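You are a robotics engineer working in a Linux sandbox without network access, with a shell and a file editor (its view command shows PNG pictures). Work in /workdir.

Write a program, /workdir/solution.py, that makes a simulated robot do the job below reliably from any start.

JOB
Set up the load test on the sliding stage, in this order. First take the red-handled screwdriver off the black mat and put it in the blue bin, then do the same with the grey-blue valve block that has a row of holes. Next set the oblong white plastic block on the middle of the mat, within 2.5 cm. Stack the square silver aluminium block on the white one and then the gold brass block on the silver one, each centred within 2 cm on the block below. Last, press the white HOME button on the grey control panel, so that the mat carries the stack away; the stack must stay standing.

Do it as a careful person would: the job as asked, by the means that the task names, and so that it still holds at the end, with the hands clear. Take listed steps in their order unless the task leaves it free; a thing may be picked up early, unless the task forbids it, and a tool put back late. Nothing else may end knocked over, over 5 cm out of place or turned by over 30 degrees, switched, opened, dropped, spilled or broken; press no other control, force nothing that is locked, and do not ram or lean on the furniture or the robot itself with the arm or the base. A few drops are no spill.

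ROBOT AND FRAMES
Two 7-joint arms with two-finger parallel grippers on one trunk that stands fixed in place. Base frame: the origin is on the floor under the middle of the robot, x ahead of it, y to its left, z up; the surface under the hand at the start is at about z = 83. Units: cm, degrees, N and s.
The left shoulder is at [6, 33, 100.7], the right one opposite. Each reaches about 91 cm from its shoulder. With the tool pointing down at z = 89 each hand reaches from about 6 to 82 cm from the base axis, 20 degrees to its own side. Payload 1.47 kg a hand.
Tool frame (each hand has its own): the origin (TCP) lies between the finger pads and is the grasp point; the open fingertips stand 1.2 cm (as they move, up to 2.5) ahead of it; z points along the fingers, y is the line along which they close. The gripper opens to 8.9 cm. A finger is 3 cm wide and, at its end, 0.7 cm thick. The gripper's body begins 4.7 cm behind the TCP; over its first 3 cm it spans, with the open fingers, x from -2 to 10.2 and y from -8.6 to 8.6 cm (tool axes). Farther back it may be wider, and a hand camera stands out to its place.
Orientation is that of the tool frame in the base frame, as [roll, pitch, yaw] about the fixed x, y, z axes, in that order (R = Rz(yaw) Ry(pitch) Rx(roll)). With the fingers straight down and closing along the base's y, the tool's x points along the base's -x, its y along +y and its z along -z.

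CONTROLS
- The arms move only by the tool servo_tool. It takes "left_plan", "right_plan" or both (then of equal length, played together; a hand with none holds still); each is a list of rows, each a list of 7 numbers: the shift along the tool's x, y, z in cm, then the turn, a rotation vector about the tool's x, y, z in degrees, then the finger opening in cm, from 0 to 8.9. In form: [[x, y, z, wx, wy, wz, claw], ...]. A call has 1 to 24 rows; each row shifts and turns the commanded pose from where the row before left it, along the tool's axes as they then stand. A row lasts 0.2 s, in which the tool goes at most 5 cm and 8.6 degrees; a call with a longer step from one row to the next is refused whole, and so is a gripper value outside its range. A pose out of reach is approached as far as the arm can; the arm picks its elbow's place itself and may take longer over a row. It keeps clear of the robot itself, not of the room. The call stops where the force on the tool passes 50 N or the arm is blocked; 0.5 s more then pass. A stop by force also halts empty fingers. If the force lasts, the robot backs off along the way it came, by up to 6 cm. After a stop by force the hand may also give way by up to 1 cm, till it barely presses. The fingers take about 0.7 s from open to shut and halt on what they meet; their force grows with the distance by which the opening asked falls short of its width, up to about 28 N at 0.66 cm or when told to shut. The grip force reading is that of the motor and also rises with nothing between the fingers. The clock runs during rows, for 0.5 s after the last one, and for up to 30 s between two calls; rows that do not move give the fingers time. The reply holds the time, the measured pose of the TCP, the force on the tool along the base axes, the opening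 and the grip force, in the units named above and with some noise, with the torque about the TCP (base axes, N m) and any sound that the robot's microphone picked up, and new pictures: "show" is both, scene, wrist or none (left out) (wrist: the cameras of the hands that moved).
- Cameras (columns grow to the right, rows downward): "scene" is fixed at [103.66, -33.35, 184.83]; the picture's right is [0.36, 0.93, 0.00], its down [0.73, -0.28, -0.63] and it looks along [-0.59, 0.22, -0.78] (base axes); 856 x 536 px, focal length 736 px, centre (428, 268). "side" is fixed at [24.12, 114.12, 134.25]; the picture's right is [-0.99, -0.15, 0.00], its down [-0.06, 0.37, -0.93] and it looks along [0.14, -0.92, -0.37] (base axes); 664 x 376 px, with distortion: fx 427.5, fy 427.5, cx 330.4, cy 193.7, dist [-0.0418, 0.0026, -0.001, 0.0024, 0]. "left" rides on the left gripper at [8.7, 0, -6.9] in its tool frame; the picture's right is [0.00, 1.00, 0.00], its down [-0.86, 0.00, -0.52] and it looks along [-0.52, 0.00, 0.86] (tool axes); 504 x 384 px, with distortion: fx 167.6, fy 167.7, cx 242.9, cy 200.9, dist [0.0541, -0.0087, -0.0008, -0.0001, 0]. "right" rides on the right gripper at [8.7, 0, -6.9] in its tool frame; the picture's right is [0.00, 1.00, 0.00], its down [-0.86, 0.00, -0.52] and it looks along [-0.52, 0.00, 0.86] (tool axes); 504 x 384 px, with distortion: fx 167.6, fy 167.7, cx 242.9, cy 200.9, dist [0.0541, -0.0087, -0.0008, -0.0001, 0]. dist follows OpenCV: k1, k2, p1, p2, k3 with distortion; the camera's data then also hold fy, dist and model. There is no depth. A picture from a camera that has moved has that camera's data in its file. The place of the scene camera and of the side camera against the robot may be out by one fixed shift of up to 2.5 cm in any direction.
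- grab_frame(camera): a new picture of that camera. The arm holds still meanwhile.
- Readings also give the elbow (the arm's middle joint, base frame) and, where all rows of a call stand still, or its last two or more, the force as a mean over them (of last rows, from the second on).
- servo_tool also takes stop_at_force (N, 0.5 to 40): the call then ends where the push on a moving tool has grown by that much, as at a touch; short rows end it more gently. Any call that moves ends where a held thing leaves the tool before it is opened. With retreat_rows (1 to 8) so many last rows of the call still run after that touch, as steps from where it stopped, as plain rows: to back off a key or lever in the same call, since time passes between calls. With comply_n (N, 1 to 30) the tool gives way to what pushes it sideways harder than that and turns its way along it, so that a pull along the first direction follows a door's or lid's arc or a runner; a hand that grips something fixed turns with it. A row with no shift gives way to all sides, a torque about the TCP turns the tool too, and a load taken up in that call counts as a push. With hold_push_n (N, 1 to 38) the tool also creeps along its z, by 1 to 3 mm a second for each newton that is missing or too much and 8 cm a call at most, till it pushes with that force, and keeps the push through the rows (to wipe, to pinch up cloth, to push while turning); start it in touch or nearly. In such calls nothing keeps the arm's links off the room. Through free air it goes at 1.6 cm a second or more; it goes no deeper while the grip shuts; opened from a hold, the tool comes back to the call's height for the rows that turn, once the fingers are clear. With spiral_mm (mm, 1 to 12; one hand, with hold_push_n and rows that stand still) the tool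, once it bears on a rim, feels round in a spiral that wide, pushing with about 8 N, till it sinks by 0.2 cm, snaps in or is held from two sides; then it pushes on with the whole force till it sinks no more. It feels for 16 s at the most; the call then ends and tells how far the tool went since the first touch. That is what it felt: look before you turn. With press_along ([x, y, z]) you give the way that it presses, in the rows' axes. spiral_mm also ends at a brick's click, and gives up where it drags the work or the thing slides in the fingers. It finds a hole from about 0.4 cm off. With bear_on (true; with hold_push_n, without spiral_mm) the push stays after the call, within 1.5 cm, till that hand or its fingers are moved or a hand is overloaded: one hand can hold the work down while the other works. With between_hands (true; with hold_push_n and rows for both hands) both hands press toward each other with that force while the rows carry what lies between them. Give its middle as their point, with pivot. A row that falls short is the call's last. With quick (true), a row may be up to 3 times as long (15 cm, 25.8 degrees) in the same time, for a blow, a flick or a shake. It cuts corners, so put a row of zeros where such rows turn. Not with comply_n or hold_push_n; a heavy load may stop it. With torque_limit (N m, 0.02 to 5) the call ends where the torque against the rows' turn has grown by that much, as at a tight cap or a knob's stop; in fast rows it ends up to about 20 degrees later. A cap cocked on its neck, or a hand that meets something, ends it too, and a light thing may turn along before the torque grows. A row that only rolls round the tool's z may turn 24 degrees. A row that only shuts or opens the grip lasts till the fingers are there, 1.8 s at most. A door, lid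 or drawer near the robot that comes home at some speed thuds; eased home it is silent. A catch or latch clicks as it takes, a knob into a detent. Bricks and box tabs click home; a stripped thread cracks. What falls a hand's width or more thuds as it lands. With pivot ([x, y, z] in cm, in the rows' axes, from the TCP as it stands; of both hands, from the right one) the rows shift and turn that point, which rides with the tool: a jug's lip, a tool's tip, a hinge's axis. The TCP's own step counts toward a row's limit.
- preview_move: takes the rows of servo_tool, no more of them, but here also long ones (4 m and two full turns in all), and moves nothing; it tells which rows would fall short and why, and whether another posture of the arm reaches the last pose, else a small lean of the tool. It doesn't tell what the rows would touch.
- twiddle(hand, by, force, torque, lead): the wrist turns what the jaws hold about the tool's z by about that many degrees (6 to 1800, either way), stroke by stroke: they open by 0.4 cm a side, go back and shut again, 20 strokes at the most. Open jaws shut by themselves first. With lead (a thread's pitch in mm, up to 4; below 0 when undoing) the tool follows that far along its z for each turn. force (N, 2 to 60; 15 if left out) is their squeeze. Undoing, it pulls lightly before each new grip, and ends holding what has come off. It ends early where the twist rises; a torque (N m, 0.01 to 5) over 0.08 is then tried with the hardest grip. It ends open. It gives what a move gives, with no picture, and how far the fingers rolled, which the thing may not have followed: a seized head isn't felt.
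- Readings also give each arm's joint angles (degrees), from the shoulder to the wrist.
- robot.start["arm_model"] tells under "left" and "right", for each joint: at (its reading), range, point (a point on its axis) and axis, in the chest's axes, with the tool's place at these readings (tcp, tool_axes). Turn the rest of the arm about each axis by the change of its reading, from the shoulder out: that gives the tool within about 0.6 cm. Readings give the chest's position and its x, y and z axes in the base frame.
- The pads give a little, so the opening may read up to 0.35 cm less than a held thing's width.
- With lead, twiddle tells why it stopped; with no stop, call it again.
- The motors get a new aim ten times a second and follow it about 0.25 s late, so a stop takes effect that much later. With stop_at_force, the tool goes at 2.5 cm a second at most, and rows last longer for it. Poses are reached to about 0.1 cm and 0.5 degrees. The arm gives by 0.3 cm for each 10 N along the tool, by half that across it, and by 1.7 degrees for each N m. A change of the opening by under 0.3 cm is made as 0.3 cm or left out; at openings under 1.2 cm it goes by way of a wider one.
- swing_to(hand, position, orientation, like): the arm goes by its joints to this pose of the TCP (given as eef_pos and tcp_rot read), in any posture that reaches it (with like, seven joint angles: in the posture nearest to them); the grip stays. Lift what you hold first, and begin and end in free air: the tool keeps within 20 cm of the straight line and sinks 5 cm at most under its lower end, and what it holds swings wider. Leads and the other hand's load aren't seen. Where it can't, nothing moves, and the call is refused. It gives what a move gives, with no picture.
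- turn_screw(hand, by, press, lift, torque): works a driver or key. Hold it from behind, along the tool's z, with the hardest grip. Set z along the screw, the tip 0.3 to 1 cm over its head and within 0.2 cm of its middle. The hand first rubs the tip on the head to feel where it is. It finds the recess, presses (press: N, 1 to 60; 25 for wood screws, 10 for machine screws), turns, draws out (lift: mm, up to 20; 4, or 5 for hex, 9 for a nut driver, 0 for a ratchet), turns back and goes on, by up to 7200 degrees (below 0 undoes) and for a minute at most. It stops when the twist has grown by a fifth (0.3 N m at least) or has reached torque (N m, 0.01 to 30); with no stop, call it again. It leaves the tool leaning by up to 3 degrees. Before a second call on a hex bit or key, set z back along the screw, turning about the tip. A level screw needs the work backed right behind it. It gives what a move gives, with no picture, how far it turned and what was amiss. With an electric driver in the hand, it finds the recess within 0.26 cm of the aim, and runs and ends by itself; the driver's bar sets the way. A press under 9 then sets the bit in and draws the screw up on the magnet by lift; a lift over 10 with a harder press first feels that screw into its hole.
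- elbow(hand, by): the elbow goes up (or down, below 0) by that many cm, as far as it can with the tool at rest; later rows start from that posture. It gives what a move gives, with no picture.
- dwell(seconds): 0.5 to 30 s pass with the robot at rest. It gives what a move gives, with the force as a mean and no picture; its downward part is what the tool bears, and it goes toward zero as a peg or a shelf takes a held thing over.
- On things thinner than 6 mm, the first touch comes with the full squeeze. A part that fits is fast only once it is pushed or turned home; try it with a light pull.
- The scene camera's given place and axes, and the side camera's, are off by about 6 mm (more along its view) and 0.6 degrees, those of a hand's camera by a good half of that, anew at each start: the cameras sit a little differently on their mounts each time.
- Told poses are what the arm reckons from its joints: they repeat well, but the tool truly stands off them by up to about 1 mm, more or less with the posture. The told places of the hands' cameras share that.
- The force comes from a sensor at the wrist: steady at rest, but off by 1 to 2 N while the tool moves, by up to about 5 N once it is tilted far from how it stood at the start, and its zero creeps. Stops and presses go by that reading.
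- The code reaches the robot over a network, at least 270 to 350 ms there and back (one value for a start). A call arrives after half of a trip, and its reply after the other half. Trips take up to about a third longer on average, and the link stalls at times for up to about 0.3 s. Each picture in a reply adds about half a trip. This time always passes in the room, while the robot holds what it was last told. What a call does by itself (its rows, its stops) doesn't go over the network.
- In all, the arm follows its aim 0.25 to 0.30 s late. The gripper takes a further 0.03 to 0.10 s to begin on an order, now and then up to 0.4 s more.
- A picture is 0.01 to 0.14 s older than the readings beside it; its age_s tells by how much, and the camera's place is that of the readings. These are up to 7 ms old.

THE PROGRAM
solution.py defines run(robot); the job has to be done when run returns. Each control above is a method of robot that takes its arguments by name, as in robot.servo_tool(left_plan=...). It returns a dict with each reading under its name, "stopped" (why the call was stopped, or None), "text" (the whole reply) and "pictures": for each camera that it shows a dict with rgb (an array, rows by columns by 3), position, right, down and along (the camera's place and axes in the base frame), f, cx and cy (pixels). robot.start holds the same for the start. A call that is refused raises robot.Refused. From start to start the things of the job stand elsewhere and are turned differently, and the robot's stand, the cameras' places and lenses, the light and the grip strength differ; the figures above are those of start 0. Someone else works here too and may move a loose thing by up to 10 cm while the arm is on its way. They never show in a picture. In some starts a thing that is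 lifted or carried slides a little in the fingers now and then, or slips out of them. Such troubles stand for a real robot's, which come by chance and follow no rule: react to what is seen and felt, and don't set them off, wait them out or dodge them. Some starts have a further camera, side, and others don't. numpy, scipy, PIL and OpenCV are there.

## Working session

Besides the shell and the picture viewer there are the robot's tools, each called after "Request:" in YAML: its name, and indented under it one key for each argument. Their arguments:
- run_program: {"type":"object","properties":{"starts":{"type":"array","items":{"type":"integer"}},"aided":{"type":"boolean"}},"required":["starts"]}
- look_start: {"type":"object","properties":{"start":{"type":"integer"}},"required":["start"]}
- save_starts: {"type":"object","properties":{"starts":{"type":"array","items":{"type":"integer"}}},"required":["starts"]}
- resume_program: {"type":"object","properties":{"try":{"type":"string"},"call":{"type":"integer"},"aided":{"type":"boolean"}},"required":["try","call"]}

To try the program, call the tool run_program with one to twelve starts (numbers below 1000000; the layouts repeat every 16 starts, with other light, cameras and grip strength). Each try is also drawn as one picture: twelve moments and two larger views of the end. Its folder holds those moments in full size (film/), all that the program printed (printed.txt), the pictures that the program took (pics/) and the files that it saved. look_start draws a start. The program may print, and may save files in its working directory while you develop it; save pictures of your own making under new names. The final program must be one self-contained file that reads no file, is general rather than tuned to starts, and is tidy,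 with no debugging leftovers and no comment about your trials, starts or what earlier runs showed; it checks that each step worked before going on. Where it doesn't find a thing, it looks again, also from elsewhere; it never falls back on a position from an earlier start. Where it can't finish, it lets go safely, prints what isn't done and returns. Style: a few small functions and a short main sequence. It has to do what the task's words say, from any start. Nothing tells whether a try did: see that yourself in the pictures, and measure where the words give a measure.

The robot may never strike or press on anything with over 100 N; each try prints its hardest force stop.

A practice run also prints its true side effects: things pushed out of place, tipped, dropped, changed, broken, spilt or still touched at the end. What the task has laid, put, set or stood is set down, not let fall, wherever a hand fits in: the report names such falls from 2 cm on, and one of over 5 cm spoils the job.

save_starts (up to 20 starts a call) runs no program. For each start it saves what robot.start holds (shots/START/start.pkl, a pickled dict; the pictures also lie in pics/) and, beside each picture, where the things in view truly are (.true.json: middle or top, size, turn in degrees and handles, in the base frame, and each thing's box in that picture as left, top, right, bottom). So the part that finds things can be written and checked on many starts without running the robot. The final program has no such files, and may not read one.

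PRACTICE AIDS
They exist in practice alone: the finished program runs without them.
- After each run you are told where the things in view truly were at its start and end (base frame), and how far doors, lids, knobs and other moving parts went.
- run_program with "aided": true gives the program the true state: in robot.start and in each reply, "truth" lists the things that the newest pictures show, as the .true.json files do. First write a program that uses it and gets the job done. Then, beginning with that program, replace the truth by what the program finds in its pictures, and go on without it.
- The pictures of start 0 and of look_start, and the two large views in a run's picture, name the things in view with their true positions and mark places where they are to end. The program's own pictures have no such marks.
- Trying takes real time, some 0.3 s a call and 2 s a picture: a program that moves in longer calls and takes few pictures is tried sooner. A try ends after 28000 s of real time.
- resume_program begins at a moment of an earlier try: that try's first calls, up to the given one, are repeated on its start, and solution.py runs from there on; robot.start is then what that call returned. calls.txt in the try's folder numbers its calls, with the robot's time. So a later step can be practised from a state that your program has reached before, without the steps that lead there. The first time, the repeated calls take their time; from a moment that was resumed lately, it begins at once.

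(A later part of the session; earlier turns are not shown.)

```bash
cd /workdir && wc -l solution.py && python3 -m py_compile solution.py && echo compiled && grep -nE "open\(|pickle|imwrite|imread|truth|\.save|start [0-9]|trial|debug|TODO" solution.py; ls -la --time-style=full-iso solution.py; ls -d runs/024* runs/023*; echo; cat runs/024_start8008/printed.txt; ls runs/024_start8008
```

```text
1080 solution.py
compiled
-rw-r--r-- 1 agent agent 52522 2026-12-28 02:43:30.372585738 +0000 solution.py
runs/023_start725
runs/023_start736
runs/023_start737
runs/023_start738
runs/023_start739
runs/023_start740
runs/023_start741
runs/023_start743
runs/023_start744
runs/023_start745
runs/023_start748
runs/023_start749
runs/024_start8002
runs/024_start8003
runs/024_start8005
runs/024_start8006
runs/024_start8007
runs/024_start8008
runs/024_start8009
runs/024_start8010
runs/024_start8011
runs/024_start8012
runs/024_start8014
runs/024_start8015

Looking again: the brass slipped out of the fingers
Looking again: the brass slipped out of the fingers
Looking again: the hand met something
calls.txt
film
film.png
pics
printed.txt
solution.py
```

```bash
cd /workdir && for d in runs/023* runs/024*; do echo "== $d"; cat $d/printed.txt; done
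```

```text
== runs/023_start725
== runs/023_start736
== runs/023_start737
== runs/023_start738
== runs/023_start739
== runs/023_start740
== runs/023_start741
== runs/023_start743
== runs/023_start744
Looking again: the fingers did not close on the white
== runs/023_start745
Looking again: the screwdriver did not come to rest where it should
== runs/023_start748
== runs/023_start749
Looking again: a pose was out of reach
== runs/024_start8002
== runs/024_start8003
== runs/024_start8005
Looking again: a pose was out of reach
== runs/024_start8006
== runs/024_start8007
Looking again: the brass slipped out of the fingers
== runs/024_start8008
Looking again: the brass slipped out of the fingers
Looking again: the brass slipped out of the fingers
Looking again: the hand met something
== runs/024_start8009
== runs/024_start8010
== runs/024_start8011
== runs/024_start8012
== runs/024_start8014
== runs/024_start8015
```

View /workdir/runs/024_start8008/film.png

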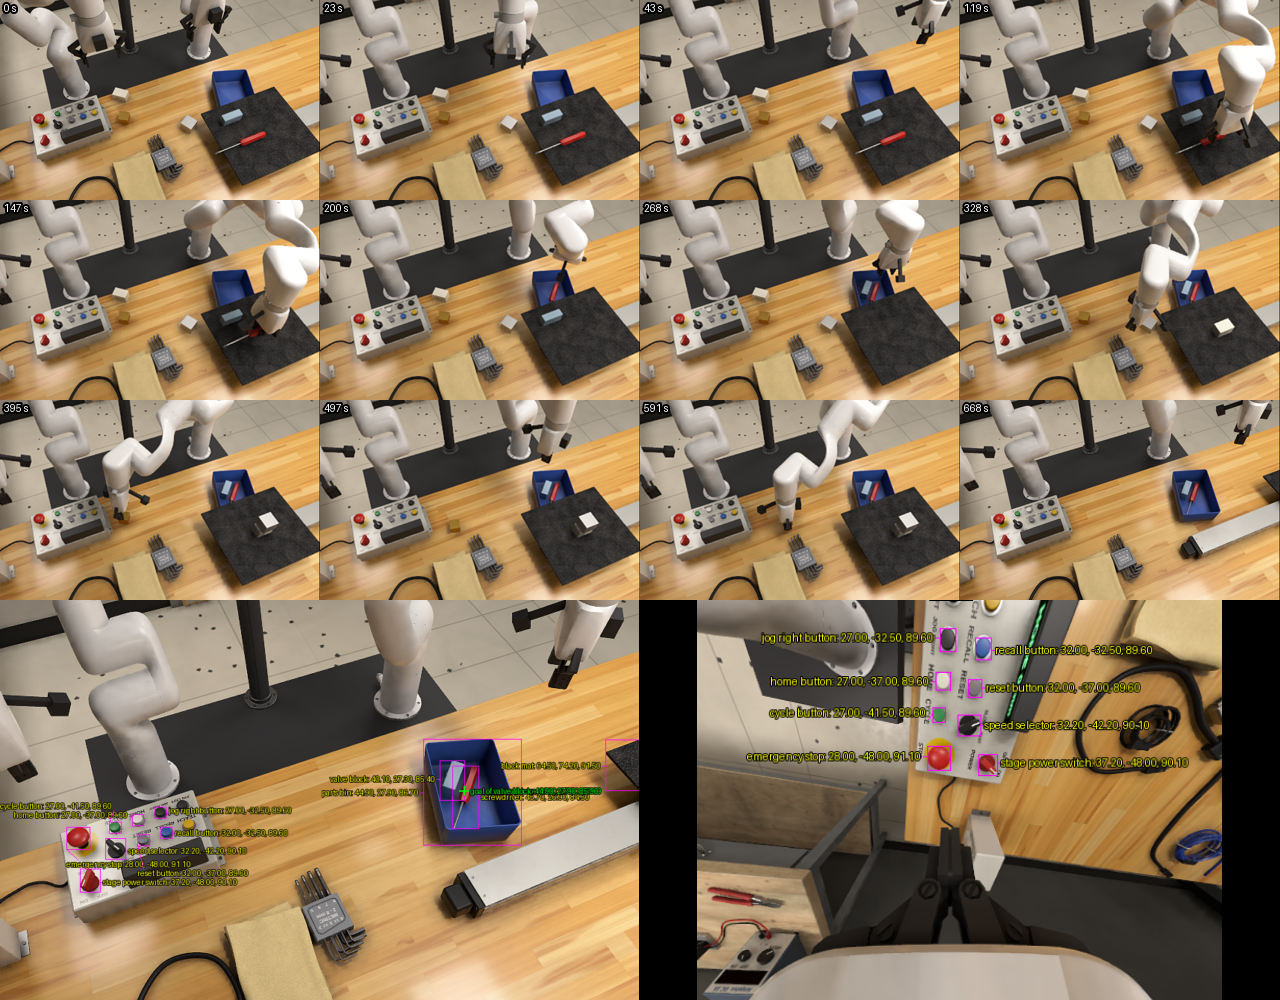

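```bash
cd /workdir && for d in runs/023* runs/024*; do cmp -s $d/solution.py solution.py || echo "differs: $d"; done; echo checked; tail -70 runs/024_start8008/calls.txt | cut -c1-200
```

```text
checked
98 404.4 s servo_tool
99 406.1 s servo_tool
100 411.2 s servo_tool
101 412.4 s servo_tool
102 419.6 s servo_tool
103 420.7 s servo_tool
104 429.7 s servo_tool
105 430.8 s servo_tool
106 447.9 s servo_tool
107 449.0 s servo_tool
108 463.2 s servo_tool
109 464.3 s servo_tool
110 468.3 s servo_tool
111 470.2 s servo_tool
112 472.1 s servo_tool
113 474.4 s servo_tool
114 475.9 s servo_tool
115 481.4 s servo_tool
116 482.4 s servo_tool
117 489.1 s servo_tool
118 490.2 s servo_tool
119 497.0 s servo_tool
120 498.1 s servo_tool
121 513.9 s servo_tool
122 515.0 s servo_tool
123 527.9 s servo_tool
124 529.0 s servo_tool
125 534.4 s servo_tool
126 536.5 s servo_tool
127 538.0 s servo_tool
128 543.0 s servo_tool
129 544.1 s servo_tool
130 550.3 s servo_tool
131 551.4 s servo_tool
132 558.2 s servo_tool
133 559.3 s servo_tool
134 569.1 s servo_tool
135 570.2 s servo_tool
136 583.9 s servo_tool
137 585.0 s servo_tool
138 590.7 s servo_tool
139 592.6 s servo_tool
140 594.9 s servo_tool
141 600.9 s servo_tool
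142 602.0 s servo_tool
143 604.9 s servo_tool
144 607.6 s servo_tool
145 609.3 s servo_tool
146 611.2 s servo_tool
147 613.5 s servo_tool
148 614.6 s servo_tool
149 617.9 s servo_tool
150 619.0 s servo_tool
151 622.6 s servo_tool
152 624.9 s servo_tool
153 626.0 s servo_tool
154 628.6 s servo_tool
155 630.3 s servo_tool
156 633.5 s servo_tool
157 635.4 s servo_tool
158 637.8 s servo_tool
159 641.6 s dwell
160 642.7 s servo_tool
161 648.2 s dwell
162 649.4 s servo_tool
163 654.9 s dwell
164 656.0 s servo_tool
165 662.5 s servo_tool
166 663.6 s servo_tool
167 667.9 s servo_tool
```

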